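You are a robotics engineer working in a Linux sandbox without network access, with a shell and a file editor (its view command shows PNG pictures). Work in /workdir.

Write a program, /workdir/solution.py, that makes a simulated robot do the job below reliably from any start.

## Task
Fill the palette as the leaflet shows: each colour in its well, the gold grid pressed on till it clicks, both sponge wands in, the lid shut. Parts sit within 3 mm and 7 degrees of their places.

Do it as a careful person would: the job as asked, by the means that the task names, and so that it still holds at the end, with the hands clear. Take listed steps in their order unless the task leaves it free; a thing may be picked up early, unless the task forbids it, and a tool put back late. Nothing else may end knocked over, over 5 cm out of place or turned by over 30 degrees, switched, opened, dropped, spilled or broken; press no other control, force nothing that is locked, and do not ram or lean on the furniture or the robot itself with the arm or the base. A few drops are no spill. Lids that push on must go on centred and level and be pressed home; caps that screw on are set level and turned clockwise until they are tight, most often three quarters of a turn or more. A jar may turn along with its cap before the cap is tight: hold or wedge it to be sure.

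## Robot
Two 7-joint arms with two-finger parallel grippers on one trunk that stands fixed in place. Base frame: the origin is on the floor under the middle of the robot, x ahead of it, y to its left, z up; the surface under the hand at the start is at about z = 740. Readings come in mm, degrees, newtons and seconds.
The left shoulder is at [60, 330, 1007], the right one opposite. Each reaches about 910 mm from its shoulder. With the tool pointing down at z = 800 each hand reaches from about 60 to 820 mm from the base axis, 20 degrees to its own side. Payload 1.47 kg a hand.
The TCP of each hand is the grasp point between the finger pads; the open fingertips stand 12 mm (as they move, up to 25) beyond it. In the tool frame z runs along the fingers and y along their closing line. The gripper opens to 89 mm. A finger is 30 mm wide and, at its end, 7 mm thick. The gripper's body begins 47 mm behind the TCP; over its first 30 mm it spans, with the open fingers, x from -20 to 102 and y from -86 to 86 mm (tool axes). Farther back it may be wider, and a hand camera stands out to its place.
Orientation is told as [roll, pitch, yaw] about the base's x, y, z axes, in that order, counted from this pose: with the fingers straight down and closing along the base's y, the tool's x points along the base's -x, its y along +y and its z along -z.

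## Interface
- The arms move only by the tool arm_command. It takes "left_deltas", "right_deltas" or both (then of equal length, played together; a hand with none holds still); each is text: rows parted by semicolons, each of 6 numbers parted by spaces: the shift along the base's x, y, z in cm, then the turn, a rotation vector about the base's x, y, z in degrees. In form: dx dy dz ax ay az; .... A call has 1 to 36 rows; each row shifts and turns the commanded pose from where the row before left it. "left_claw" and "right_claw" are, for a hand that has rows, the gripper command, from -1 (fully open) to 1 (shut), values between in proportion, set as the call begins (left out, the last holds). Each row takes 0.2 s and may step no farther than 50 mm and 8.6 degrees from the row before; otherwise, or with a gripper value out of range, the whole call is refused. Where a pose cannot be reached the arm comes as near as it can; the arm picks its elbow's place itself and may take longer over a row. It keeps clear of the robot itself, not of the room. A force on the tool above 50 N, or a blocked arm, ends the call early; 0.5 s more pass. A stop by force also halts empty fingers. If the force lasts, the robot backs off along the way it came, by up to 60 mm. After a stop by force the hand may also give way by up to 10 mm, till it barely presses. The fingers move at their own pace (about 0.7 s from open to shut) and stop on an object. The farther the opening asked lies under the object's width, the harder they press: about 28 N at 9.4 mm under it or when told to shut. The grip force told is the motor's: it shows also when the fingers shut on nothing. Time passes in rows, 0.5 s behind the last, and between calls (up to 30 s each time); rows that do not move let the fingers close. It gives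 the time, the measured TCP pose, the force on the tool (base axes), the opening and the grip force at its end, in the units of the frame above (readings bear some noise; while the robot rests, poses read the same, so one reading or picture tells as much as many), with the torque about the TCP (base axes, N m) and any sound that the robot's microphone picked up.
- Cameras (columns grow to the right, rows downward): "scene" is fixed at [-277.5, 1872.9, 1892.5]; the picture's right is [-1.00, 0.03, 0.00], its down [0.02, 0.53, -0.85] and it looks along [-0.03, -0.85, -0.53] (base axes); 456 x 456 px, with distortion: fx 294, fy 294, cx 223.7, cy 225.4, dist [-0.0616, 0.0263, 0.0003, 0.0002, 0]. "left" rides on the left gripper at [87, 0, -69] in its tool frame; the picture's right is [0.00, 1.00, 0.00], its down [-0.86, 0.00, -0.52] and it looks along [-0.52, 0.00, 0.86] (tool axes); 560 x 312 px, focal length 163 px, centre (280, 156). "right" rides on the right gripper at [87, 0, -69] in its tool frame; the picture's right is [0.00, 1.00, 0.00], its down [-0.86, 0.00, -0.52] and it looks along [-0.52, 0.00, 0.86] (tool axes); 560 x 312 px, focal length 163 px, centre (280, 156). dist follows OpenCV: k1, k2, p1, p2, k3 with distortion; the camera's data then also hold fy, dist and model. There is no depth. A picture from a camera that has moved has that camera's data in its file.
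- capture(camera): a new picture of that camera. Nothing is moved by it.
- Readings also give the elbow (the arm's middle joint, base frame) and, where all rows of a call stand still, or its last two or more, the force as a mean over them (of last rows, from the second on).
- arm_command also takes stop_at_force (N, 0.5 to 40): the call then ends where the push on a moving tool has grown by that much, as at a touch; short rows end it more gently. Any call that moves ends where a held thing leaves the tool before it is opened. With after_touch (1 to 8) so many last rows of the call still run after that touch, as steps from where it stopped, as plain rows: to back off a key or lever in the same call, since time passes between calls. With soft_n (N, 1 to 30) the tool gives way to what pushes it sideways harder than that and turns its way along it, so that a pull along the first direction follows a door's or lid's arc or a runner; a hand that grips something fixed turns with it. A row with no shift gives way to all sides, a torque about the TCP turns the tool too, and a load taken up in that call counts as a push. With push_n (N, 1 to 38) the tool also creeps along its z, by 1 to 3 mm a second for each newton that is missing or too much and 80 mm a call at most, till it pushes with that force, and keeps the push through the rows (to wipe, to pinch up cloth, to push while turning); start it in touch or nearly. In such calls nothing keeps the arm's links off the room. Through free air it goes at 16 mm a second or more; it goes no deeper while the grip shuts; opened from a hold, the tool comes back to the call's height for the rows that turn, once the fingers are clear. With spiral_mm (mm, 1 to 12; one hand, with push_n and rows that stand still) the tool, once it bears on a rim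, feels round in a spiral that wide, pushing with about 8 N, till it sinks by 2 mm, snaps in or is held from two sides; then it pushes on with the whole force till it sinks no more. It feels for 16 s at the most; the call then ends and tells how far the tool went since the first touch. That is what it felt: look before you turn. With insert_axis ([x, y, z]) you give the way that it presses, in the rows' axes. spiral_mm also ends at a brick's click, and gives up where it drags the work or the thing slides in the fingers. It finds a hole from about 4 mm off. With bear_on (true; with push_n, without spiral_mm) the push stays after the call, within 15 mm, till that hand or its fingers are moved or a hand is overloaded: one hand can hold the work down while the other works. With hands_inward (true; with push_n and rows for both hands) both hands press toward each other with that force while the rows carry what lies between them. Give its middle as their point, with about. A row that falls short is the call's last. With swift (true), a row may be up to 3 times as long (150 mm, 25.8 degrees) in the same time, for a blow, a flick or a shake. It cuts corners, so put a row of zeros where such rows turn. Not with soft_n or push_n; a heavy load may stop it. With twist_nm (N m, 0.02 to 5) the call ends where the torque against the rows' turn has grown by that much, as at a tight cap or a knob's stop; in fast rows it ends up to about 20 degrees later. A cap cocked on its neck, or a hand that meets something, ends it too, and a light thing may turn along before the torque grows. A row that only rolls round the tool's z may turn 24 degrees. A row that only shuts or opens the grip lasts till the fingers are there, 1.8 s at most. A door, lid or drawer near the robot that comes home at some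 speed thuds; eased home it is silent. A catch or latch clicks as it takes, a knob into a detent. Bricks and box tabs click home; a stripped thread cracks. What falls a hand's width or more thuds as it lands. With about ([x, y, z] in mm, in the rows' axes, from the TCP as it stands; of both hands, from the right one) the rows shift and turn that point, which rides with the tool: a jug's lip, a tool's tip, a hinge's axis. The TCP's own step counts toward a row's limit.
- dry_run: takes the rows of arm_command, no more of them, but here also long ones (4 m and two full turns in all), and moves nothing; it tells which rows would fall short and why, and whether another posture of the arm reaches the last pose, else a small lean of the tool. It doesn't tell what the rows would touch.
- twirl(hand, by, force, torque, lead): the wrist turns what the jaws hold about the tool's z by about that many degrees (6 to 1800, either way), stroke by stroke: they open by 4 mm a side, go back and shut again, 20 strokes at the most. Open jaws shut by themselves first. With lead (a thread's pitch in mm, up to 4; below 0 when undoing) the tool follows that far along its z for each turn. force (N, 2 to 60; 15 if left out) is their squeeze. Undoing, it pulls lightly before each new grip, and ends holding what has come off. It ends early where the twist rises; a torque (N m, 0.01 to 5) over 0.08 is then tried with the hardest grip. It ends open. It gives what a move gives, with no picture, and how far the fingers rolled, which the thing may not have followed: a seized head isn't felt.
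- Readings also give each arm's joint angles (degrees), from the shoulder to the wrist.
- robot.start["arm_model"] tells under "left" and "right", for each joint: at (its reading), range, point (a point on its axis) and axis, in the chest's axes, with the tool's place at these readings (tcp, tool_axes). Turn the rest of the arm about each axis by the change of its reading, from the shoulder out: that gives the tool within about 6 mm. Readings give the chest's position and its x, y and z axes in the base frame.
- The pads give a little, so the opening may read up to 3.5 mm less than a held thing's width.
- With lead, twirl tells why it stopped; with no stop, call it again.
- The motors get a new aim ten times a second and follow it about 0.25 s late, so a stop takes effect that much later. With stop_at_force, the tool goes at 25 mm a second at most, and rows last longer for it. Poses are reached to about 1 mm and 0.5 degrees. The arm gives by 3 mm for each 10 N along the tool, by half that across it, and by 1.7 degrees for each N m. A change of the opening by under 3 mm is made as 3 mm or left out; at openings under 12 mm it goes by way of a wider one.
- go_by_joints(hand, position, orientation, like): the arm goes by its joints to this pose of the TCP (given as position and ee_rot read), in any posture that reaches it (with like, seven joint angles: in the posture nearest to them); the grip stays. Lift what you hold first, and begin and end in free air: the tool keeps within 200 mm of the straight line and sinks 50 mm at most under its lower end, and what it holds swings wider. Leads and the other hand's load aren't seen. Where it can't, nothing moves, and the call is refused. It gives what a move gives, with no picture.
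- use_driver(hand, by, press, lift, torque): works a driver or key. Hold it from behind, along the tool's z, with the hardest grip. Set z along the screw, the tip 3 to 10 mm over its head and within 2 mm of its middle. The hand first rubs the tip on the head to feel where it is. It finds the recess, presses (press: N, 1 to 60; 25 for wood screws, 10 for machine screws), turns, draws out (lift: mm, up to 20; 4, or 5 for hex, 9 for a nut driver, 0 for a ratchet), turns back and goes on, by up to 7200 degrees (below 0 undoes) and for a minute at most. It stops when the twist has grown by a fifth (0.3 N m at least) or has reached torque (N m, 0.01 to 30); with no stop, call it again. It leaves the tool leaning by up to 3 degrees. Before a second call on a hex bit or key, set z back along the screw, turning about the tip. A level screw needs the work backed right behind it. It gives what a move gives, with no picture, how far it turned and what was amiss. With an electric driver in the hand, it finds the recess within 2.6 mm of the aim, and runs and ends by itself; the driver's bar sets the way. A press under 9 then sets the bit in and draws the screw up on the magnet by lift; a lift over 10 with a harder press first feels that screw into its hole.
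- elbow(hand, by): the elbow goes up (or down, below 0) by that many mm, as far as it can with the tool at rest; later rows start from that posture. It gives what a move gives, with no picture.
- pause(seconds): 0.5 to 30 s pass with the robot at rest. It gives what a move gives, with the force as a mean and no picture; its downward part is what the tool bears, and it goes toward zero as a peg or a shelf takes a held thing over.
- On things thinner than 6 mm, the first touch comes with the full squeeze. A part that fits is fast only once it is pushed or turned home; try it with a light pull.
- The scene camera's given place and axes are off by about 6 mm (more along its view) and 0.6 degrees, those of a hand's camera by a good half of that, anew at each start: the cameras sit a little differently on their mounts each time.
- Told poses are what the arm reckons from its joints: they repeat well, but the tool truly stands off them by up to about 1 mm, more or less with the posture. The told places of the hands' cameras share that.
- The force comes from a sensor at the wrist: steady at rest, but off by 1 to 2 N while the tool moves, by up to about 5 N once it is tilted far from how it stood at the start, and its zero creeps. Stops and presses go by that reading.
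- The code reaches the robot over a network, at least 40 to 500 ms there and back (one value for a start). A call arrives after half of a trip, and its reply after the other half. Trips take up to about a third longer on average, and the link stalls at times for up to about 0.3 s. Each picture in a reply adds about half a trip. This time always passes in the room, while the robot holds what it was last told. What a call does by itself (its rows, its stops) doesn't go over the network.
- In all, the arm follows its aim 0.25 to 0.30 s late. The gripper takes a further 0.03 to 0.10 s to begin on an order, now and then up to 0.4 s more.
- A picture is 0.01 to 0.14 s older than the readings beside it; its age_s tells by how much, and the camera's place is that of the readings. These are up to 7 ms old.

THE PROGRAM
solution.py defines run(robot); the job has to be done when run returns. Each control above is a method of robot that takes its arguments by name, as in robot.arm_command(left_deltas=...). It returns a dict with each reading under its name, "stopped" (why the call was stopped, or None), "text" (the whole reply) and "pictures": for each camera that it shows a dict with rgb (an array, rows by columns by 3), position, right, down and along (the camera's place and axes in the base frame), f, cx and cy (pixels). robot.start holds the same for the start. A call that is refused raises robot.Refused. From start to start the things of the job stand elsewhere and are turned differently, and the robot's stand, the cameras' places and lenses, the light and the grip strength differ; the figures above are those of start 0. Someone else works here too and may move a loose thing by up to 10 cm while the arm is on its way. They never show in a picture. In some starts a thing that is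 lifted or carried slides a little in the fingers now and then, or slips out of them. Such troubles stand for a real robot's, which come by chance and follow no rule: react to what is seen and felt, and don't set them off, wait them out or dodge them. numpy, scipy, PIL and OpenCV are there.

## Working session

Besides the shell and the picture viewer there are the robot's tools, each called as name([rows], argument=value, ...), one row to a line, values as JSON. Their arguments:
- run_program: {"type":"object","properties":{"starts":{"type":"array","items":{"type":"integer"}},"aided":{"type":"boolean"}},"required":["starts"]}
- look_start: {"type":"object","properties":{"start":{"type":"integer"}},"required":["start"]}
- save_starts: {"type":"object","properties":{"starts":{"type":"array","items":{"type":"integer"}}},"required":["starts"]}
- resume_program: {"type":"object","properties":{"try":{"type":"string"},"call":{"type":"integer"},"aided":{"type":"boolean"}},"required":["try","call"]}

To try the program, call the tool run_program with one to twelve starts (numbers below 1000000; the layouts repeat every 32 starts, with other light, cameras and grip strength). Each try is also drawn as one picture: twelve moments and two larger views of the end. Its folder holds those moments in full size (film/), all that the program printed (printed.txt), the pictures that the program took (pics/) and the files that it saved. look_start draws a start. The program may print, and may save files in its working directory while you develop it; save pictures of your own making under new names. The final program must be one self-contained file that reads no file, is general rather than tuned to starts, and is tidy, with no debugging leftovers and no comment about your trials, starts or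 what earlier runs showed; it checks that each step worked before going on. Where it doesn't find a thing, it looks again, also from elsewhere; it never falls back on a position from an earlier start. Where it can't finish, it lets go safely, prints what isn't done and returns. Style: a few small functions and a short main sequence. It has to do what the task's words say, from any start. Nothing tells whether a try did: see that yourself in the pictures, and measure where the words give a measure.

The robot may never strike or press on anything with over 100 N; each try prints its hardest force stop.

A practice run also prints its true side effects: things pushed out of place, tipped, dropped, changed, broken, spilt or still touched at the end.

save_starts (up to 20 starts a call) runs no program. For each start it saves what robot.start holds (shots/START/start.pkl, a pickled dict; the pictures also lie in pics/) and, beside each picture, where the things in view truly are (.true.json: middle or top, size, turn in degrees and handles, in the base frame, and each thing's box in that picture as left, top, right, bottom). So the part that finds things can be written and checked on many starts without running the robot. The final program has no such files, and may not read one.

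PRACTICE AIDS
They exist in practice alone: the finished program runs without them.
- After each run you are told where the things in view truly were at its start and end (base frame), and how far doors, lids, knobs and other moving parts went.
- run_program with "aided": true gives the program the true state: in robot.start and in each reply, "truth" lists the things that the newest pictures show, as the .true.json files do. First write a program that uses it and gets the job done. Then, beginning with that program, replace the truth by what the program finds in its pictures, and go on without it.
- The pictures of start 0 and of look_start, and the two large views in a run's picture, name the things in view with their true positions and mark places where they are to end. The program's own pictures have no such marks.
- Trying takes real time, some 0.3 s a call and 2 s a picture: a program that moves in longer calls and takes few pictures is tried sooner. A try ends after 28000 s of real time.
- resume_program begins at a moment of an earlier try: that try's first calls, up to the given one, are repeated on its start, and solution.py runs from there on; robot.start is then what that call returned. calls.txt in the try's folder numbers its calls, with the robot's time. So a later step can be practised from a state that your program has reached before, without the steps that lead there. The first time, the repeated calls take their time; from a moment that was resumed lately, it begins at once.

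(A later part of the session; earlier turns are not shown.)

run_program(starts=[1043,1045,1060,1064,1038,1035,1071,1081,1091,1001,1063,1054], aided=true)

```text
start 1043: the program ran to its end; ended at 2600 s after 1140 calls; force stops 0; side effects: none; picture: runs/035_start1043/film.png
truly, at the start (base frame, mm): cream colour pan middle [636.0, -192.0, 744.0], turned -51.0 degrees; yellow colour pan middle [491.0, -218.0, 744.0], turned 81.0 degrees; orange colour pan middle [385.0, -305.0, 744.0], turned 35.0 degrees; pink colour pan middle [357.0, 16.0, 744.0], turned 151.0 degrees; red colour pan middle [363.0, -78.0, 744.0], turned -38.0 degrees; brown colour pan middle [401.0, 146.0, 744.0], turned -167.0 degrees; green colour pan middle [362.0, -248.0, 744.0], turned 89.0 degrees; blue colour pan middle [689.0, 52.0, 744.0], turned 92.0 degrees; purple colour pan middle [411.0, 200.0, 744.0], turned -163.0 degrees; sponge wand middle [590.0, -272.0, 755.0], turned 154.0 degrees; sponge wand middle [630.0, -292.0, 755.0], turned 154.0 degrees; gold grid middle [621.0, 169.0, 744.0], turned 32.0 degrees; palette lid middle [631.0, -70.0, 839.0], turned to 112.0 degrees (shut 0.0, open 112.0); palette case middle [522.0, -70.0, 754.0], turned -90.0 degrees; applicator rest middle [609.0, -281.0, 748.0], turned -116.0 degrees; balm stick middle [346.0, 300.0, 771.0], turned -84.0 degrees
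truly, at the end (base frame, mm): cream colour pan middle [574.0, -31.0, 752.0], turned -90.0 degrees; yellow colour pan middle [574.0, -70.0, 752.0], turned 90.0 degrees; orange colour pan middle [574.0, -108.0, 752.0], turned 90.0 degrees; pink colour pan middle [536.0, -31.0, 752.0], turned -180.0 degrees; red colour pan middle [536.0, -70.0, 752.0], turned 0.0 degrees; brown colour pan middle [536.0, -108.0, 752.0], turned -90.0 degrees; green colour pan middle [498.0, -31.0, 752.0], turned 90.0 degrees; blue colour pan middle [499.0, -69.0, 752.0], turned 0.0 degrees; purple colour pan middle [499.0, -108.0, 752.0], turned 90.0 degrees; sponge wand middle [590.0, -272.0, 755.0], turned 154.0 degrees; sponge wand middle [630.0, -292.0, 755.0], turned 154.0 degrees; gold grid middle [621.0, 169.0, 744.0], turned 32.0 degrees; palette lid middle [632.0, -70.0, 839.0], turned to 112.0 degrees (shut 0.0, open 112.0); palette case middle [523.0, -70.0, 754.0], turned -90.0 degrees; applicator rest middle [609.0, -281.0, 748.0], turned -116.0 degrees; balm stick middle [346.0, 300.0, 771.0], turned -84.0 degrees
truly, parts that move: palette lid turns from 0 (shut) to 112 (open) degrees: 112 at the start, 112 to 112 on the way, 112 at the end
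[51] the cream pan does not sit right
[87] there is no way to grip the cream pan
[125] there is no way to grip the cream pan
[163] there is no way to grip the cream pan
[201] there is no way to grip the cream pan
[239] there is no way to grip the cream pan
[277] there is no way to grip the cream pan
[315] there is no way to grip the cream pan
[354] there is no way to grip the cream pan
[392] there is no way to grip the cream pan
[430] there is no way to grip the cream pan
[478] the fingers can't get down to the cream pan
[518] the yellow pan does not sit right
[889] there is no way to grip the cream pan
[1101] there is no way to grip the cream pan
[1139] Not done, as a step failed again and again: the cream pan is not in, the yellow pan is not in, the pink pan is not in, the gold grid is not in, the inner wand is not in, the outer wand is not in, the lid is not shut.

start 1045: the program ran to its end; ended at 616 s after 352 calls; force stops 0; side effects: none; picture: runs/035_start1045/film.png
truly, at the start (base frame, mm): cream colour pan middle [342.0, -16.0, 744.0], turned -98.0 degrees; yellow colour pan middle [441.0, -221.0, 744.0], turned 10.0 degrees; orange colour pan middle [711.0, -120.0, 744.0], turned -4.0 degrees; pink colour pan middle [363.0, -86.0, 744.0], turned 99.0 degrees; red colour pan middle [413.0, -346.0, 744.0], turned -153.0 degrees; brown colour pan middle [680.0, 46.0, 744.0], turned -43.0 degrees; green colour pan middle [367.0, -296.0, 744.0], turned -5.0 degrees; blue colour pan middle [526.0, -251.0, 744.0], turned 0.0 degrees; purple colour pan middle [657.0, -83.0, 744.0], turned 20.0 degrees; sponge wand middle [593.0, -264.0, 755.0], turned -162.0 degrees; sponge wand middle [635.0, -250.0, 755.0], turned -162.0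 degrees; gold grid middle [669.0, 177.0, 744.0], turned 91.0 degrees; applicator rest middle [613.0, -257.0, 748.0], turned -72.0 degrees; palette lid middle [631.0, -70.0, 839.0], turned to 112.0 degrees (shut 0.0, open 112.0); palette case middle [522.0, -70.0, 754.0], turned -90.0 degrees; balm stick middle [346.0, 300.0, 771.0], turned -84.0 degrees
truly, at the end (base frame, mm): cream colour pan middle [575.0, -31.0, 752.0], turned -90.0 degrees; yellow colour pan middle [575.0, -69.0, 752.0], turned 90.0 degrees; orange colour pan middle [575.0, -108.0, 752.0], turned 90.0 degrees; pink colour pan middle [536.0, -31.0, 752.0], turned 90.0 degrees; red colour pan middle [536.0, -69.0, 752.0], turned -90.0 degrees; brown colour pan middle [537.0, -108.0, 752.0], turned 91.0 degrees; green colour pan middle [498.0, -31.0, 752.0], turned 0.0 degrees; blue colour pan middle [499.0, -69.0, 752.0], turned 0.0 degrees; purple colour pan middle [499.0, -107.0, 752.0], turned 0.0 degrees; sponge wand middle [451.0, -69.0, 754.0], turned -180.0 degrees; sponge wand middle [466.0, -71.0, 754.0], turned -180.0 degrees; gold grid middle [537.0, -70.0, 756.0], turned 90.0 degrees; palette lid middle [519.0, -70.0, 762.0], turned to -0.0 degrees (shut 0.0, open 112.0); palette case middle [523.0, -70.0, 754.0], turned -90.0 degrees; applicator rest middle [615.0, -257.0, 748.0], turned -71.0 degrees; balm stick middle [346.0, 300.0, 771.0], turned -84.0 degrees
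truly, parts that move: palette lid turns from 0 (shut) to 112 (open) degrees: 112 at the start, -0 to 112 on the way, -0 at the end

start 1060: the program ran to its end; ended at 544 s after 313 calls; force stops 0; side effects: none; picture: runs/035_start1060/film.png
truly, at the start (base frame, mm): cream colour pan middle [501.0, 79.0, 744.0], turned -159.0 degrees; yellow colour pan middle [427.0, 19.0, 744.0], turned 171.0 degrees; orange colour pan middle [527.0, -272.0, 744.0], turned -134.0 degrees; pink colour pan middle [564.0, 10.0, 744.0], turned -17.0 degrees; red colour pan middle [719.0, -354.0, 744.0], turned 97.0 degrees; brown colour pan middle [572.0, 153.0, 744.0], turned -9.0 degrees; green colour pan middle [412.0, -297.0, 744.0], turned -72.0 degrees; blue colour pan middle [443.0, -128.0, 744.0], turned -70.0 degrees; purple colour pan middle [778.0, -106.0, 744.0], turned -126.0 degrees; sponge wand middle [575.0, -360.0, 755.0], turned 176.0 degrees; sponge wand middle [619.0, -363.0, 755.0], turned 176.0 degrees; gold grid middle [691.0, 103.0, 744.0], turned 138.0 degrees; applicator rest middle [596.0, -362.0, 748.0], turned -94.0 degrees; balm stick middle [396.0, 250.0, 771.0], turned -84.0 degrees; cream jar middle [461.0, 250.0, 760.0], turned -84.0 degrees; palette lid middle [681.0, -120.0, 839.0], turned to 112.0 degrees (shut 0.0, open 112.0)
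truly, at the end (base frame, mm): cream colour pan middle [625.0, -81.0, 752.0], turned -180.0 degrees; yellow colour pan middle [625.0, -119.0, 752.0], turned 180.0 degrees; orange colour pan middle [625.0, -158.0, 752.0], turned -90.0 degrees; pink colour pan middle [587.0, -81.0, 752.0], turned 0.0 degrees; red colour pan middle [587.0, -120.0, 752.0], turned 180.0 degrees; brown colour pan middle [587.0, -158.0, 752.0], turned 0.0 degrees; green colour pan middle [549.0, -81.0, 752.0], turned 0.0 degrees; blue colour pan middle [549.0, -119.0, 752.0], turned -90.0 degrees; purple colour pan middle [549.0, -158.0, 752.0], turned 0.0 degrees; sponge wand middle [501.0, -119.0, 754.0], turned 180.0 degrees; sponge wand middle [516.0, -119.0, 754.0], turned 180.0 degrees; gold grid middle [587.0, -119.0, 756.0], turned 180.0 degrees; palette lid middle [569.0, -119.0, 762.0], turned to -0.0 degrees (shut 0.0, open 112.0); palette case middle [573.0, -119.0, 754.0], turned -90.0 degrees; applicator rest middle [598.0, -362.0, 748.0], turned -94.0 degrees; leaflet middle [917.0, -114.0, 873.0], turned -91.0 degrees
truly, parts that move: palette lid turns from 0 (shut) to 112 (open) degrees: 112 at the start, -0 to 112 on the way, -0 at the end

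start 1064: the program ran to its end; ended at 780 s after 401 calls; force stops 0; side effects: none; picture: runs/035_start1064/film.png
truly, at the start (base frame, mm): cream colour pan middle [418.0, 121.0, 744.0], turned -169.0 degrees; yellow colour pan middle [335.0, -174.0, 744.0], turned -32.0 degrees; orange colour pan middle [501.0, -217.0, 744.0], turned -171.0 degrees; pink colour pan middle [399.0, 35.0, 744.0], turned -47.0 degrees; red colour pan middle [449.0, -266.0, 744.0], turned -6.0 degrees; brown colour pan middle [675.0, -77.0, 744.0], turned 146.0 degrees; green colour pan middle [555.0, -283.0, 744.0], turned 42.0 degrees; blue colour pan middle [340.0, 23.0, 744.0], turned 102.0 degrees; purple colour pan middle [360.0, 242.0, 744.0], turned 32.0 degrees; sponge wand middle [656.0, -263.0, 755.0], turned -175.0 degrees; sponge wand middle [700.0, -260.0, 755.0], turned -175.0 degrees; gold grid middle [611.0, 150.0, 744.0], turned -54.0 degrees; serum bottle middle [476.0, 300.0, 778.0], turned -84.0 degrees; cream jar middle [411.0, 300.0, 760.0], turned -84.0 degrees; balm stick middle [346.0, 300.0, 771.0], turned -84.0 degrees; soap carton middle [546.0, 300.0, 765.0], turned -84.0 degrees
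truly, at the end (base frame, mm): cream colour pan middle [575.0, -31.0, 752.0], turned 180.0 degrees; yellow colour pan middle [574.0, -70.0, 752.0], turned 1.0 degrees; orange colour pan middle [574.0, -108.0, 752.0], turned -89.0 degrees; pink colour pan middle [536.0, -31.0, 752.0], turned 0.0 degrees; red colour pan middle [537.0, -70.0, 752.0], turned -1.0 degrees; brown colour pan middle [536.0, -108.0, 752.0], turned 90.0 degrees; green colour pan middle [499.0, -31.0, 752.0], turned 90.0 degrees; blue colour pan middle [499.0, -69.0, 752.0], turned 90.0 degrees; purple colour pan middle [499.0, -107.0, 752.0], turned 0.0 degrees; sponge wand middle [466.0, -71.0, 754.0], turned 180.0 degrees; sponge wand middle [451.0, -69.0, 754.0], turned 180.0 degrees; gold grid middle [537.0, -70.0, 756.0], turned -90.0 degrees; palette lid middle [519.0, -70.0, 762.0], turned to -0.0 degrees (shut 0.0, open 112.0); palette case middle [523.0, -70.0, 754.0], turned -90.0 degrees; balm stick middle [346.0, 300.0, 771.0], turned -84.0 degrees; applicator rest middle [678.0, -262.0, 748.0], turned -85.0 degrees
truly, parts that move: palette lid turns from 0 (shut) to 112 (open) degrees: 112 at the start, -0 to 112 on the way, -0 at the end
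[205] the right hand was stopped in row 8 (right hand): the held thing left the tool
[298] the right hand was stopped in row 15 (right hand): the held thing left the tool

start 1038: the program ran to its end; ended at 711 s after 353 calls; force stops 0; side effects: none; picture: runs/035_start1038/film.png
truly, at the start (base frame, mm): cream colour pan middle [341.0, 63.0, 744.0], turned -143.0 degrees; yellow colour pan middle [374.0, -332.0, 744.0], turned 86.0 degrees; orange colour pan middle [624.0, -208.0, 744.0], turned -46.0 degrees; pink colour pan middle [446.0, 242.0, 744.0], turned 144.0 degrees; red colour pan middle [358.0, -195.0, 744.0], turned -140.0 degrees; brown colour pan middle [502.0, -228.0, 744.0], turned -115.0 degrees; green colour pan middle [332.0, 0.0, 744.0], turned -149.0 degrees; blue colour pan middle [454.0, 70.0, 744.0], turned 36.0 degrees; purple colour pan middle [533.0, 241.0, 744.0], turned 65.0 degrees; sponge wand middle [481.0, -318.0, 755.0], turned 172.0 degrees; sponge wand middle [524.0, -324.0, 755.0], turned 172.0 degrees; gold grid middle [570.0, 126.0, 744.0], turned 175.0 degrees; palette lid middle [631.0, -70.0, 839.0], turned to 112.0 degrees (shut 0.0, open 112.0); applicator rest middle [502.0, -321.0, 748.0], turned -98.0 degrees; palette case middle [522.0, -70.0, 754.0], turned -90.0 degrees; balm stick middle [346.0, 300.0, 771.0], turned -84.0 degrees
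truly, at the end (base frame, mm): cream colour pan middle [574.0, -31.0, 752.0], turned -89.0 degrees; yellow colour pan middle [575.0, -69.0, 752.0], turned -180.0 degrees; orange colour pan middle [575.0, -107.0, 752.0], turned 0.0 degrees; pink colour pan middle [537.0, -31.0, 752.0], turned 90.0 degrees; red colour pan middle [536.0, -70.0, 752.0], turned -90.0 degrees; brown colour pan middle [536.0, -108.0, 752.0], turned -90.0 degrees; green colour pan middle [498.0, -31.0, 752.0], turned -90.0 degrees; blue colour pan middle [499.0, -69.0, 752.0], turned 90.0 degrees; purple colour pan middle [499.0, -108.0, 752.0], turned 90.0 degrees; sponge wand middle [467.0, -71.0, 754.0], turned -180.0 degrees; sponge wand middle [451.0, -70.0, 754.0], turned -180.0 degrees; gold grid middle [537.0, -69.0, 756.0], turned -180.0 degrees; palette lid middle [519.0, -69.0, 762.0], turned to -0.0 degrees (shut 0.0, open 112.0); palette case middle [523.0, -69.0, 754.0], turned -90.0 degrees; balm stick middle [346.0, 300.0, 771.0], turned -84.0 degrees; leaflet middle [830.0, -26.0, 873.0], turned -80.0 degrees
truly, parts that move: palette lid turns from 0 (shut) to 112 (open) degrees: 112 at the start, -0 to 112 on the way, -0 at the end
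[58] the right hand was stopped in row 4 (right hand): the held thing left the tool
[131] the pink pan is not where it was

start 1035: the program ran to its end; ended at 644 s after 359 calls; force stops 0; side effects: none; picture: runs/035_start1035/film.png
truly, at the start (base frame, mm): cream colour pan middle [479.0, 91.0, 744.0], turned -123.0 degrees; yellow colour pan middle [348.0, 58.0, 744.0], turned 48.0 degrees; orange colour pan middle [567.0, -69.0, 744.0], turned 115.0 degrees; pink colour pan middle [254.0, -23.0, 744.0], turned 9.0 degrees; red colour pan middle [365.0, -197.0, 744.0], turned -170.0 degrees; brown colour pan middle [288.0, -205.0, 744.0], turned 28.0 degrees; green colour pan middle [437.0, -261.0, 744.0], turned -108.0 degrees; blue colour pan middle [250.0, 107.0, 744.0], turned -163.0 degrees; purple colour pan middle [326.0, 239.0, 744.0], turned -78.0 degrees; sponge wand middle [546.0, -260.0, 755.0], turned -163.0 degrees; sponge wand middle [588.0, -248.0, 755.0], turned -163.0 degrees; gold grid middle [502.0, 196.0, 744.0], turned -86.0 degrees; palette lid middle [531.0, -70.0, 839.0], turned to 112.0 degrees (shut 0.0, open 112.0); palette case middle [422.0, -70.0, 754.0], turned -90.0 degrees; applicator rest middle [566.0, -254.0, 748.0], turned -73.0 degrees; serum bottle middle [376.0, 300.0, 778.0], turned -84.0 degrees
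truly, at the end (base frame, mm): cream colour pan middle [475.0, -31.0, 752.0], turned -90.0 degrees; yellow colour pan middle [475.0, -69.0, 752.0], turned 90.0 degrees; orange colour pan middle [475.0, -107.0, 752.0], turned 90.0 degrees; pink colour pan middle [437.0, -31.0, 752.0], turned 0.0 degrees; red colour pan middle [437.0, -69.0, 752.0], turned -90.0 degrees; brown colour pan middle [437.0, -108.0, 752.0], turned 0.0 degrees; green colour pan middle [399.0, -31.0, 752.0], turned -90.0 degrees; blue colour pan middle [398.0, -69.0, 752.0], turned -180.0 degrees; purple colour pan middle [398.0, -107.0, 752.0], turned 179.0 degrees; sponge wand middle [366.0, -69.0, 754.0], turned 180.0 degrees; sponge wand middle [351.0, -69.0, 754.0], turned -179.0 degrees; gold grid middle [437.0, -69.0, 756.0], turned -90.0 degrees; palette lid middle [419.0, -69.0, 762.0], turned to -0.0 degrees (shut 0.0, open 112.0); palette case middle [423.0, -69.0, 754.0], turned -90.0 degrees; gift tray middle [376.0, 460.0, 758.0], turned -90.0 degrees; applicator rest middle [567.0, -254.0, 748.0], turned -73.0 degrees
truly, parts that move: palette lid turns from 0 (shut) to 112 (open) degrees: 112 at the start, -0 to 112 on the way, -0 at the end
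[166] the left hand was stopped in row 7 (left hand): the held thing left the tool

start 1071: the program ran to its end; ended at 838 s after 394 calls; force stops 0; side effects: none; picture: runs/035_start1071/film.png
truly, at the start (base frame, mm): cream colour pan middle [621.0, -71.0, 744.0], turned 160.0 degrees; yellow colour pan middle [278.0, -225.0, 744.0], turned 153.0 degrees; orange colour pan middle [246.0, -59.0, 744.0], turned 127.0 degrees; pink colour pan middle [231.0, 125.0, 744.0], turned -179.0 degrees; red colour pan middle [301.0, 26.0, 744.0], turned -55.0 degrees; brown colour pan middle [419.0, 195.0, 744.0], turned 120.0 degrees; green colour pan middle [371.0, -224.0, 744.0], turned 39.0 degrees; blue colour pan middle [241.0, 67.0, 744.0], turned -72.0 degrees; purple colour pan middle [438.0, 119.0, 744.0], turned -148.0 degrees; sponge wand middle [515.0, -275.0, 755.0], turned 164.0 degrees; sponge wand middle [557.0, -287.0, 755.0], turned 164.0 degrees; gold grid middle [551.0, 154.0, 744.0], turned -3.0 degrees; palette lid middle [531.0, -70.0, 839.0], turned to 112.0 degrees (shut 0.0, open 112.0); palette case middle [422.0, -70.0, 754.0], turned -90.0 degrees; applicator rest middle [535.0, -281.0, 748.0], turned -106.0 degrees; serum bottle middle [376.0, 300.0, 778.0], turned -84.0 degrees
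truly, at the end (base frame, mm): cream colour pan middle [474.0, -32.0, 752.0], turned -180.0 degrees; yellow colour pan middle [474.0, -70.0, 752.0], turned -180.0 degrees; orange colour pan middle [474.0, -108.0, 752.0], turned 90.0 degrees; pink colour pan middle [437.0, -32.0, 752.0], turned 90.0 degrees; red colour pan middle [436.0, -70.0, 752.0], turned 0.0 degrees; brown colour pan middle [437.0, -108.0, 752.0], turned 90.0 degrees; green colour pan middle [399.0, -33.0, 752.0], turned 90.0 degrees; blue colour pan middle [399.0, -71.0, 752.0], turned -90.0 degrees; purple colour pan middle [398.0, -109.0, 752.0], turned -90.0 degrees; sponge wand middle [351.0, -71.0, 754.0], turned -180.0 degrees; sponge wand middle [366.0, -71.0, 754.0], turned -180.0 degrees; gold grid middle [437.0, -70.0, 756.0], turned 0.0 degrees; palette lid middle [419.0, -70.0, 762.0], turned to -0.0 degrees (shut 0.0, open 112.0); palette case middle [423.0, -70.0, 754.0], turned -90.0 degrees; gift tray middle [376.0, 460.0, 758.0], turned -90.0 degrees; serum bottle middle [376.0, 300.0, 778.0], turned -84.0 degrees
truly, parts that move: palette lid turns from 0 (shut) to 112 (open) degrees: 112 at the start, -0 to 112 on the way, -0 at the end
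[122] the pink pan is not where it was
[146] the pink pan has moved in the fingers
[187] the fingers can't get down to the pink pan

start 1081: the program ran to its end; ended at 833 s after 453 calls; force stops 0; side effects: none; picture: runs/035_start1081/film.png
truly, at the start (base frame, mm): cream colour pan middle [743.0, -179.0, 744.0], turned 171.0 degrees; yellow colour pan middle [399.0, -260.0, 744.0], turned 113.0 degrees; orange colour pan middle [537.0, -232.0, 744.0], turned 97.0 degrees; pink colour pan middle [419.0, -200.0, 744.0], turned -152.0 degrees; red colour pan middle [746.0, -320.0, 744.0], turned -154.0 degrees; brown colour pan middle [432.0, -22.0, 744.0], turned 168.0 degrees; green colour pan middle [543.0, -412.0, 744.0], turned 50.0 degrees; blue colour pan middle [489.0, 157.0, 744.0], turned -85.0 degrees; purple colour pan middle [415.0, -126.0, 744.0], turned -132.0 degrees; sponge wand middle [617.0, -310.0, 755.0], turned 176.0 degrees; sponge wand middle [661.0, -314.0, 755.0], turned 176.0 degrees; gold grid middle [652.0, 119.0, 744.0], turned 108.0 degrees; palette lid middle [681.0, -120.0, 839.0], turned to 112.0 degrees (shut 0.0, open 112.0); palette case middle [572.0, -120.0, 754.0], turned -90.0 degrees; serum bottle middle [526.0, 250.0, 778.0], turned -84.0 degrees; soap carton middle [596.0, 250.0, 765.0], turned -84.0 degrees
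truly, at the end (base frame, mm): cream colour pan middle [625.0, -82.0, 752.0], turned 180.0 degrees; yellow colour pan middle [625.0, -120.0, 752.0], turned -90.0 degrees; orange colour pan middle [625.0, -158.0, 752.0], turned -180.0 degrees; pink colour pan middle [587.0, -82.0, 752.0], turned -90.0 degrees; red colour pan middle [586.0, -120.0, 752.0], turned -90.0 degrees; brown colour pan middle [587.0, -158.0, 752.0], turned 180.0 degrees; green colour pan middle [549.0, -81.0, 752.0], turned 90.0 degrees; blue colour pan middle [549.0, -120.0, 752.0], turned 90.0 degrees; purple colour pan middle [549.0, -158.0, 752.0], turned 180.0 degrees; sponge wand middle [501.0, -121.0, 754.0], turned -179.0 degrees; sponge wand middle [517.0, -121.0, 754.0], turned -180.0 degrees; gold grid middle [587.0, -120.0, 756.0], turned 90.0 degrees; palette lid middle [569.0, -120.0, 762.0], turned to -0.0 degrees (shut 0.0, open 112.0); palette case middle [573.0, -120.0, 754.0], turned -90.0 degrees; applicator rest middle [640.0, -312.0, 748.0], turned -94.0 degrees; leaflet middle [911.0, -131.0, 873.0], turned -93.0 degrees
truly, parts that move: palette lid turns from 0 (shut) to 112 (open) degrees: 112 at the start, -0 to 112 on the way, -0 at the end
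[78] the right hand was stopped in row 10 (right hand): the held thing left the tool
[180] the red pan has moved in the fingers
[268] the left hand was stopped in row 10 (left hand): the held thing left the tool
[354] the left hand was stopped in row 13 (left hand): the held thing left the tool

start 1091: the program ran to its end; ended at 656 s after 318 calls; force stops 0; side effects: none; picture: runs/035_start1091/film.png
truly, at the start (base frame, mm): cream colour pan middle [381.0, -9.0, 744.0], turned -88.0 degrees; yellow colour pan middle [392.0, -306.0, 744.0], turned -144.0 degrees; orange colour pan middle [454.0, 8.0, 744.0], turned 163.0 degrees; pink colour pan middle [433.0, 174.0, 744.0], turned 173.0 degrees; red colour pan middle [737.0, -203.0, 744.0], turned 10.0 degrees; brown colour pan middle [381.0, 163.0, 744.0], turned 113.0 degrees; green colour pan middle [669.0, -188.0, 744.0], turned -28.0 degrees; blue colour pan middle [455.0, -173.0, 744.0], turned -48.0 degrees; purple colour pan middle [414.0, -68.0, 744.0], turned -21.0 degrees; sponge wand middle [626.0, -315.0, 755.0], turned -151.0 degrees; sponge wand middle [664.0, -293.0, 755.0], turned -151.0 degrees; gold grid middle [600.0, 123.0, 744.0], turned -44.0 degrees; balm stick middle [396.0, 300.0, 771.0], turned -84.0 degrees; cream jar middle [461.0, 300.0, 760.0], turned -84.0 degrees; serum bottle middle [526.0, 300.0, 778.0], turned -84.0 degrees; applicator rest middle [644.0, -304.0, 748.0], turned -61.0 degrees
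truly, at the end (base frame, mm): cream colour pan middle [625.0, -31.0, 752.0], turned -90.0 degrees; yellow colour pan middle [625.0, -69.0, 752.0], turned -90.0 degrees; orange colour pan middle [625.0, -107.0, 752.0], turned 180.0 degrees; pink colour pan middle [587.0, -31.0, 752.0], turned 180.0 degrees; red colour pan middle [586.0, -69.0, 752.0], turned -90.0 degrees; brown colour pan middle [587.0, -108.0, 752.0], turned 90.0 degrees; green colour pan middle [548.0, -31.0, 752.0], turned 90.0 degrees; blue colour pan middle [548.0, -69.0, 752.0], turned 90.0 degrees; purple colour pan middle [549.0, -108.0, 752.0], turned 0.0 degrees; sponge wand middle [501.0, -69.0, 754.0], turned -180.0 degrees; sponge wand middle [516.0, -68.0, 754.0], turned 180.0 degrees; gold grid middle [587.0, -69.0, 756.0], turned 0.0 degrees; palette lid middle [569.0, -69.0, 762.0], turned to -0.0 degrees (shut 0.0, open 112.0); palette case middle [573.0, -69.0, 754.0], turned -90.0 degrees; leaflet middle [881.0, -66.0, 873.0], turned -86.0 degrees; balm stick middle [396.0, 300.0, 771.0], turned -84.0 degrees
truly, parts that move: palette lid turns from 0 (shut) to 112 (open) degrees: 112 at the start, -0 to 112 on the way, -0 at the end
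[232] the fingers missed the gold grid

start 1001: the program ran to its end; ended at 558 s after 314 calls; force stops 0; side effects: none; picture: runs/035_start1001/film.png
truly, at the start (base frame, mm): cream colour pan middle [493.0, 2.0, 744.0], turned -95.0 degrees; yellow colour pan middle [482.0, -110.0, 744.0], turned 77.0 degrees; orange colour pan middle [425.0, -105.0, 744.0], turned 22.0 degrees; pink colour pan middle [485.0, -172.0, 744.0], turned 2.0 degrees; red colour pan middle [716.0, 48.0, 744.0], turned -27.0 degrees; brown colour pan middle [541.0, 91.0, 744.0], turned -70.0 degrees; green colour pan middle [596.0, 64.0, 744.0], turned 37.0 degrees; blue colour pan middle [461.0, 131.0, 744.0], turned -29.0 degrees; purple colour pan middle [469.0, 49.0, 744.0], turned -96.0 degrees; sponge wand middle [599.0, -226.0, 755.0], turned 178.0 degrees; sponge wand middle [643.0, -227.0, 755.0], turned 178.0 degrees; gold grid middle [696.0, 184.0, 744.0], turned -29.0 degrees; applicator rest middle [620.0, -226.0, 748.0], turned -92.0 degrees; balm stick middle [446.0, 300.0, 771.0], turned -84.0 degrees; cream jar middle [511.0, 300.0, 760.0], turned -84.0 degrees; serum bottle middle [576.0, 300.0, 778.0], turned -84.0 degrees
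truly, at the end (base frame, mm): cream colour pan middle [674.0, -31.0, 752.0], turned -90.0 degrees; yellow colour pan middle [675.0, -69.0, 752.0], turned 90.0 degrees; orange colour pan middle [674.0, -107.0, 752.0], turned 89.0 degrees; pink colour pan middle [637.0, -31.0, 752.0], turned 0.0 degrees; red colour pan middle [637.0, -69.0, 752.0], turned -90.0 degrees; brown colour pan middle [636.0, -107.0, 752.0], turned -90.0 degrees; green colour pan middle [598.0, -31.0, 752.0], turned 90.0 degrees; blue colour pan middle [598.0, -69.0, 752.0], turned 0.0 degrees; purple colour pan middle [599.0, -107.0, 752.0], turned -90.0 degrees; sponge wand middle [551.0, -70.0, 754.0], turned 180.0 degrees; sponge wand middle [566.0, -70.0, 754.0], turned 0.0 degrees; gold grid middle [637.0, -69.0, 756.0], turned 0.0 degrees; palette lid middle [619.0, -69.0, 762.0], turned to -0.0 degrees (shut 0.0, open 112.0); palette case middle [623.0, -69.0, 754.0], turned -90.0 degrees; applicator rest middle [618.0, -226.0, 748.0], turned -91.0 degrees; leaflet middle [907.0, -137.0, 873.0], turned -83.0 degrees
truly, parts that move: palette lid turns from 0 (shut) to 112 (open) degrees: 112 at the start, -0 to 112 on the way, -0 at the end
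[40] the cream pan has moved in the fingers

start 1063: the program ran to its end; ended at 635 s after 371 calls; force stops 0; side effects: none; picture: runs/035_start1063/film.png
truly, at the start (base frame, mm): cream colour pan middle [686.0, -161.0, 744.0], turned 160.0 degrees; yellow colour pan middle [309.0, -149.0, 744.0], turned -66.0 degrees; orange colour pan middle [691.0, -434.0, 744.0], turned -23.0 degrees; pink colour pan middle [353.0, 64.0, 744.0], turned 167.0 degrees; red colour pan middle [678.0, -294.0, 744.0], turned 26.0 degrees; brown colour pan middle [510.0, -296.0, 744.0], turned -180.0 degrees; green colour pan middle [368.0, -193.0, 744.0], turned -22.0 degrees; blue colour pan middle [556.0, -50.0, 744.0], turned 173.0 degrees; purple colour pan middle [481.0, -351.0, 744.0], turned -54.0 degrees; sponge wand middle [563.0, -375.0, 755.0], turned -175.0 degrees; sponge wand middle [607.0, -371.0, 755.0], turned -175.0 degrees; gold grid middle [524.0, 63.0, 744.0], turned 159.0 degrees; palette lid middle [631.0, -170.0, 839.0], turned to 112.0 degrees (shut 0.0, open 112.0); serum bottle middle [476.0, 200.0, 778.0], turned -84.0 degrees; cream jar middle [411.0, 200.0, 760.0], turned -84.0 degrees; soap carton middle [546.0, 200.0, 765.0], turned -84.0 degrees
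truly, at the end (base frame, mm): cream colour pan middle [575.0, -131.0, 752.0], turned -90.0 degrees; yellow colour pan middle [574.0, -169.0, 752.0], turned 0.0 degrees; orange colour pan middle [575.0, -207.0, 752.0], turned 0.0 degrees; pink colour pan middle [537.0, -132.0, 752.0], turned -180.0 degrees; red colour pan middle [536.0, -169.0, 752.0], turned -90.0 degrees; brown colour pan middle [536.0, -208.0, 752.0], turned 90.0 degrees; green colour pan middle [498.0, -132.0, 752.0], turned 0.0 degrees; blue colour pan middle [499.0, -169.0, 752.0], turned -90.0 degrees; purple colour pan middle [498.0, -208.0, 752.0], turned 0.0 degrees; sponge wand middle [451.0, -169.0, 754.0], turned 180.0 degrees; sponge wand middle [466.0, -170.0, 754.0], turned 0.0 degrees; gold grid middle [536.0, -170.0, 756.0], turned -180.0 degrees; palette lid middle [519.0, -170.0, 762.0], turned to -0.0 degrees (shut 0.0, open 112.0); palette case middle [523.0, -170.0, 754.0], turned -90.0 degrees; applicator rest middle [586.0, -373.0, 748.0], turned -85.0 degrees; leaflet middle [839.0, -234.0, 873.0], turned -90.0 degrees
truly, parts that move: palette lid turns from 0 (shut) to 112 (open) degrees: 112 at the start, -0 to 112 on the way, -0 at the end
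[163] the right hand was stopped in row 4 (right hand): the held thing left the tool
[265] the right hand was stopped in row 10 (right hand): the held thing left the tool

start 1054: the program ran to its end; ended at 691 s after 359 calls; force stops 0; side effects: none; picture: runs/035_start1054/film.png
truly, at the start (base frame, mm): cream colour pan middle [494.0, 126.0, 744.0], turned 78.0 degrees; yellow colour pan middle [462.0, -209.0, 744.0], turned -114.0 degrees; orange colour pan middle [718.0, -205.0, 744.0], turned 106.0 degrees; pink colour pan middle [490.0, 75.0, 744.0], turned -85.0 degrees; red colour pan middle [491.0, -311.0, 744.0], turned 131.0 degrees; brown colour pan middle [381.0, 78.0, 744.0], turned -3.0 degrees; green colour pan middle [581.0, -349.0, 744.0], turned 20.0 degrees; blue colour pan middle [660.0, -92.0, 744.0], turned 178.0 degrees; purple colour pan middle [447.0, 219.0, 744.0], turned 42.0 degrees; sponge wand middle [597.0, -258.0, 755.0], turned 171.0 degrees; sponge wand middle [640.0, -265.0, 755.0], turned 171.0 degrees; gold grid middle [668.0, 149.0, 744.0], turned -15.0 degrees; palette lid middle [631.0, -70.0, 839.0], turned to 112.0 degrees (shut 0.0, open 112.0); palette case middle [522.0, -70.0, 754.0], turned -90.0 degrees; toner bottle middle [621.0, 300.0, 785.0], turned -84.0 degrees; soap carton middle [546.0, 300.0, 765.0], turned -84.0 degrees
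truly, at the end (base frame, mm): cream colour pan middle [574.0, -31.0, 752.0], turned -180.0 degrees; yellow colour pan middle [574.0, -69.0, 752.0], turned -90.0 degrees; orange colour pan middle [574.0, -107.0, 752.0], turned 179.0 degrees; pink colour pan middle [537.0, -31.0, 752.0], turned -90.0 degrees; red colour pan middle [537.0, -69.0, 752.0], turned 180.0 degrees; brown colour pan middle [537.0, -108.0, 752.0], turned 0.0 degrees; green colour pan middle [499.0, -31.0, 752.0], turned 90.0 degrees; blue colour pan middle [499.0, -69.0, 752.0], turned -180.0 degrees; purple colour pan middle [499.0, -107.0, 752.0], turned -90.0 degrees; sponge wand middle [451.0, -70.0, 754.0], turned 180.0 degrees; sponge wand middle [467.0, -70.0, 754.0], turned -180.0 degrees; gold grid middle [537.0, -69.0, 756.0], turned 0.0 degrees; palette lid middle [519.0, -69.0, 762.0], turned to -0.0 degrees (shut 0.0, open 112.0); palette case middle [523.0, -69.0, 754.0], turned -90.0 degrees; applicator rest middle [618.0, -261.0, 748.0], turned -99.0 degrees; balm stick middle [346.0, 300.0, 771.0], turned -84.0 degrees
truly, parts that move: palette lid turns from 0 (shut) to 112 (open) degrees: 112 at the start, -0 to 112 on the way, -0 at the end
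[122] the fingers missed the pink pan
[243] the purple pan has moved in the fingers
```

```bash
cd /workdir; ls; wc -l src/*; cat src/p1_base.py
```

```text
__pycache__
core.py
core_v1.py
dev.py
fallback_v2.py
pics
runs
shots
solution.py
src
src_v1
src_v2
src_v3
src_v4
start0
tools
view
  160 src/p1_base.py
  331 src/p2_find.py
  254 src/p3_move.py
  179 src/p4_parts.py
  233 src/p5_bench.py
  408 src/p6_steps.py
 1565 total
"""Fills an eye shadow palette: nine colour pans, the gold grid, two sponge wands, then the lid.

Lengths are in mm and angles in degrees. A pose of a hand is (x, y, z, yaw, lean about x,
lean about y); a place of a thing is (x, y, z of its top, yaw), and its lean if it has one.
The case's axes start on its top in the middle well, with x toward the hinge.
"""
import itertools
from contextlib import suppress
from functools import partial
from typing import NamedTuple

import cv2
import numpy as np
from scipy.ndimage import gaussian_filter1d
from scipy.optimize import least_squares
from scipy.spatial.transform import Rotation

DOWN = np.diag([-1.0, 1.0, -1.0])
SHOULDERS = {"left": np.array([60.0, 330.0, 1007.0]), "right": np.array([60.0, -330.0, 1007.0])}
TABLE = 740.0
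CASE_TOP = TABLE + 12
PAN_HEIGHT = 8.0
PITCH = 38.0
OPEN = 89.0
HINGE = np.array([65.5, 0.0, 10.0])
LID_LENGTH = 165.0
LID_OPEN, LID_UPRIGHT = 112.0, 81.0


class Trouble(Exception):
    """A step went wrong and may be tried anew; the message says what."""


class Stuck(Exception):
    """The job can't be finished; the message says why."""


# ---- Geometry and cameras ----

def turn(*vector):
    return Rotation.from_rotvec(vector, degrees=True).as_matrix()


def dot(first, second):
    return (first * second).sum(-1, keepdims=True)


def unit(vectors):
    return vectors / np.linalg.norm(vectors, axis=-1, keepdims=True)


def wrap(angle, period=360.0):
    return (angle + period / 2) % period - period / 2


def at(place, x=0.0, y=0.0, z=0.0):
    """The point that lies at x, y, z in the axes of a place."""
    return place[:3] + turn(0, 0, place[3]) @ (x, y, z)


def make_pose(point, yaw, lean=(0.0, 0.0)):
    return np.array([*point[:3], yaw, *lean[:2]], float)


def axes_of(pose):
    """The tool's axes at one pose or at many."""
    angles = np.reshape(pose, (-1, 6))[:, [4, 5, 3]]
    lean, yaw = (Rotation.from_rotvec(angles * part, degrees=True) for part in ((1, 1, 0), (0, 0, 1)))
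    return ((lean * yaw).as_matrix() @ DOWN).reshape(*np.shape(pose)[:-1], 3, 3)


def tip_of(opening):
    """How far the fingertips stand beyond the TCP."""
    return np.interp(opening, (0, 8, 28, 36, 45, 60, 89), (24.7, 25.2, 25.4, 24.8, 24.0, 21.4, 12.9))


def hand_blocks(opening):
    """The hand as blocks (x from, to, y from, to, z from, to) in the tool's axes."""
    half, tip = opening / 2, tip_of(opening)
    finger = [(-15, 15, half, half + width, tip - back, tip - front)
              for width, front, back in ((8, 0, 12), (12, 12, 38), (19, 38, 54), (32, 54, 62), (46, 62, 105))]
    mirrored = [(a, b, -d, -c, e, f) for a, b, c, d, e, f in finger]
    body = [(-25, 25, -53, 53, -85, -47), (-37, 37, -53, 53, -135, -85), (-55, -35, -17, 17, -120, -80),
            (20, 108, -17, 17, -100, -64), (-41, 41, -24, 24, -290, -135), (-24, 24, -41, 41, -290, -135)]
    return np.array(finger + mirrored + body, float)


class View:
    """A picture of a hand's camera, with the geometry to measure in it."""

    def __init__(self, picture, tcp, tool, opening, mount=np.zeros(6)):
        self.rgb = np.asarray(picture["rgb"], np.float32)
        self.told = np.array(picture["position"], float)
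        self.told_axes = np.array([picture["right"], picture["down"], picture["along"]], float).T
        self.focal, self.middle = picture["f"], np.array([picture["cx"], picture["cy"]]) - 0.5
        self.tcp, self.tool, self.opening = tcp, tool, opening
        self.set_mount(mount)
        self.free = self.beside_hand()
        self.tone = np.log((self.rgb + 8) / (self.bench_colour() + 8))

    def set_mount(self, mount):
        """Corrects the camera's told place by a shift and a turn in its own axes."""
        self.eye = self.told + self.told_axes @ mount[:3]
        self.axes = self.told_axes @ turn(*mount[3:])

    def project(self, points):
        local = (points - self.eye) @ self.axes
        return self.middle + self.focal * local[..., :2] / np.maximum(local[..., 2:], 1e-3)

    def lift(self, pixels, height):
        """Where the rays through pixels meet a level plane."""
        flat = (np.asarray(pixels, float) - self.middle) / self.focal
        rays = np.concatenate([flat, np.ones_like(flat[..., :1])], -1) @ self.axes.T
        return self.eye + rays * (height - self.eye[2]) / np.minimum(rays[..., 2:], -1e-3)

    def beside_hand(self):
        """1 in the pixels that the hand does not hide, else 0."""
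        free = np.ones(self.rgb.shape[:2], np.uint8)
        for block in hand_blocks(self.opening)[:11]:
            corners = np.array(list(itertools.product(*block.reshape(3, 2))))
            pixels = self.project(self.tcp + corners @ self.tool.T)
            cv2.fillConvexPoly(free, cv2.convexHull(pixels.round().astype(np.int32)), 0)
        return free

    def rays(self):
        """For each pixel, the way from the camera to the bench."""
        return self.lift(np.stack(np.indices(self.free.shape)[::-1], -1), TABLE) - self.eye

    def blank(self, boxes):
        """Takes the pixels that show any of the boxes out of sight."""
        rays = self.rays()
        for middle, axes, half in boxes:
            faces = (middle - self.eye) @ axes + np.outer((-1, 1), half + 4)
            crossings = faces[:, None, None] / (rays @ axes + 1e-9)
            enter, leave = crossings.min(0).max(-1), crossings.max(0).min(-1)
            self.free[np.maximum(enter, 0) < np.minimum(leave, 1)] = 0

    def bench_colour(self):
        """The colour of the bare bench: the commonest tint among the lighter pixels that show it."""
        near = (self.free > 0) & (np.linalg.norm(self.rays(), axis=-1) < 2.2 * (self.eye[2] - TABLE) + 60)
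        colours = self.rgb[::3, ::3][near[::3, ::3]]
        colours = colours[colours.sum(1) > 0.6 * np.percentile(colours.sum(1), 80)]
        logs = np.log(colours + 8)
        tints = logs - logs.mean(1, keepdims=True)
        apart = np.linalg.norm(tints - np.median(tints, 0), axis=1)
        return np.median(colours[apart <= np.median(apart)], 0)

    def sample(self, points, marks=None):
        """The tones (log colour against the bench's) or other marks at a mesh of points, and which are in sight."""
        pixels = self.project(points).astype(np.float32)
        values = cv2.remap(self.tone if marks is None else np.float32(marks), pixels, None, cv2.INTER_LINEAR)
        seen = cv2.remap(self.free, pixels, None, cv2.INTER_NEAREST) > 0
        return values, seen & ((points - self.eye) @ self.axes[:, 2] > 5)


def mesh(place, half_x, half_y, step):
    """Level points round a place, x along the rows' count and y along the columns'."""
    x, y = np.meshgrid(np.arange(-half_x, half_x + step / 2, step), np.arange(-half_y, half_y + step / 2, step),
                       indexing="ij")
    return place[:3] + np.stack([x, y, 0 * x], -1) @ turn(0, 0, place[3]).T
```

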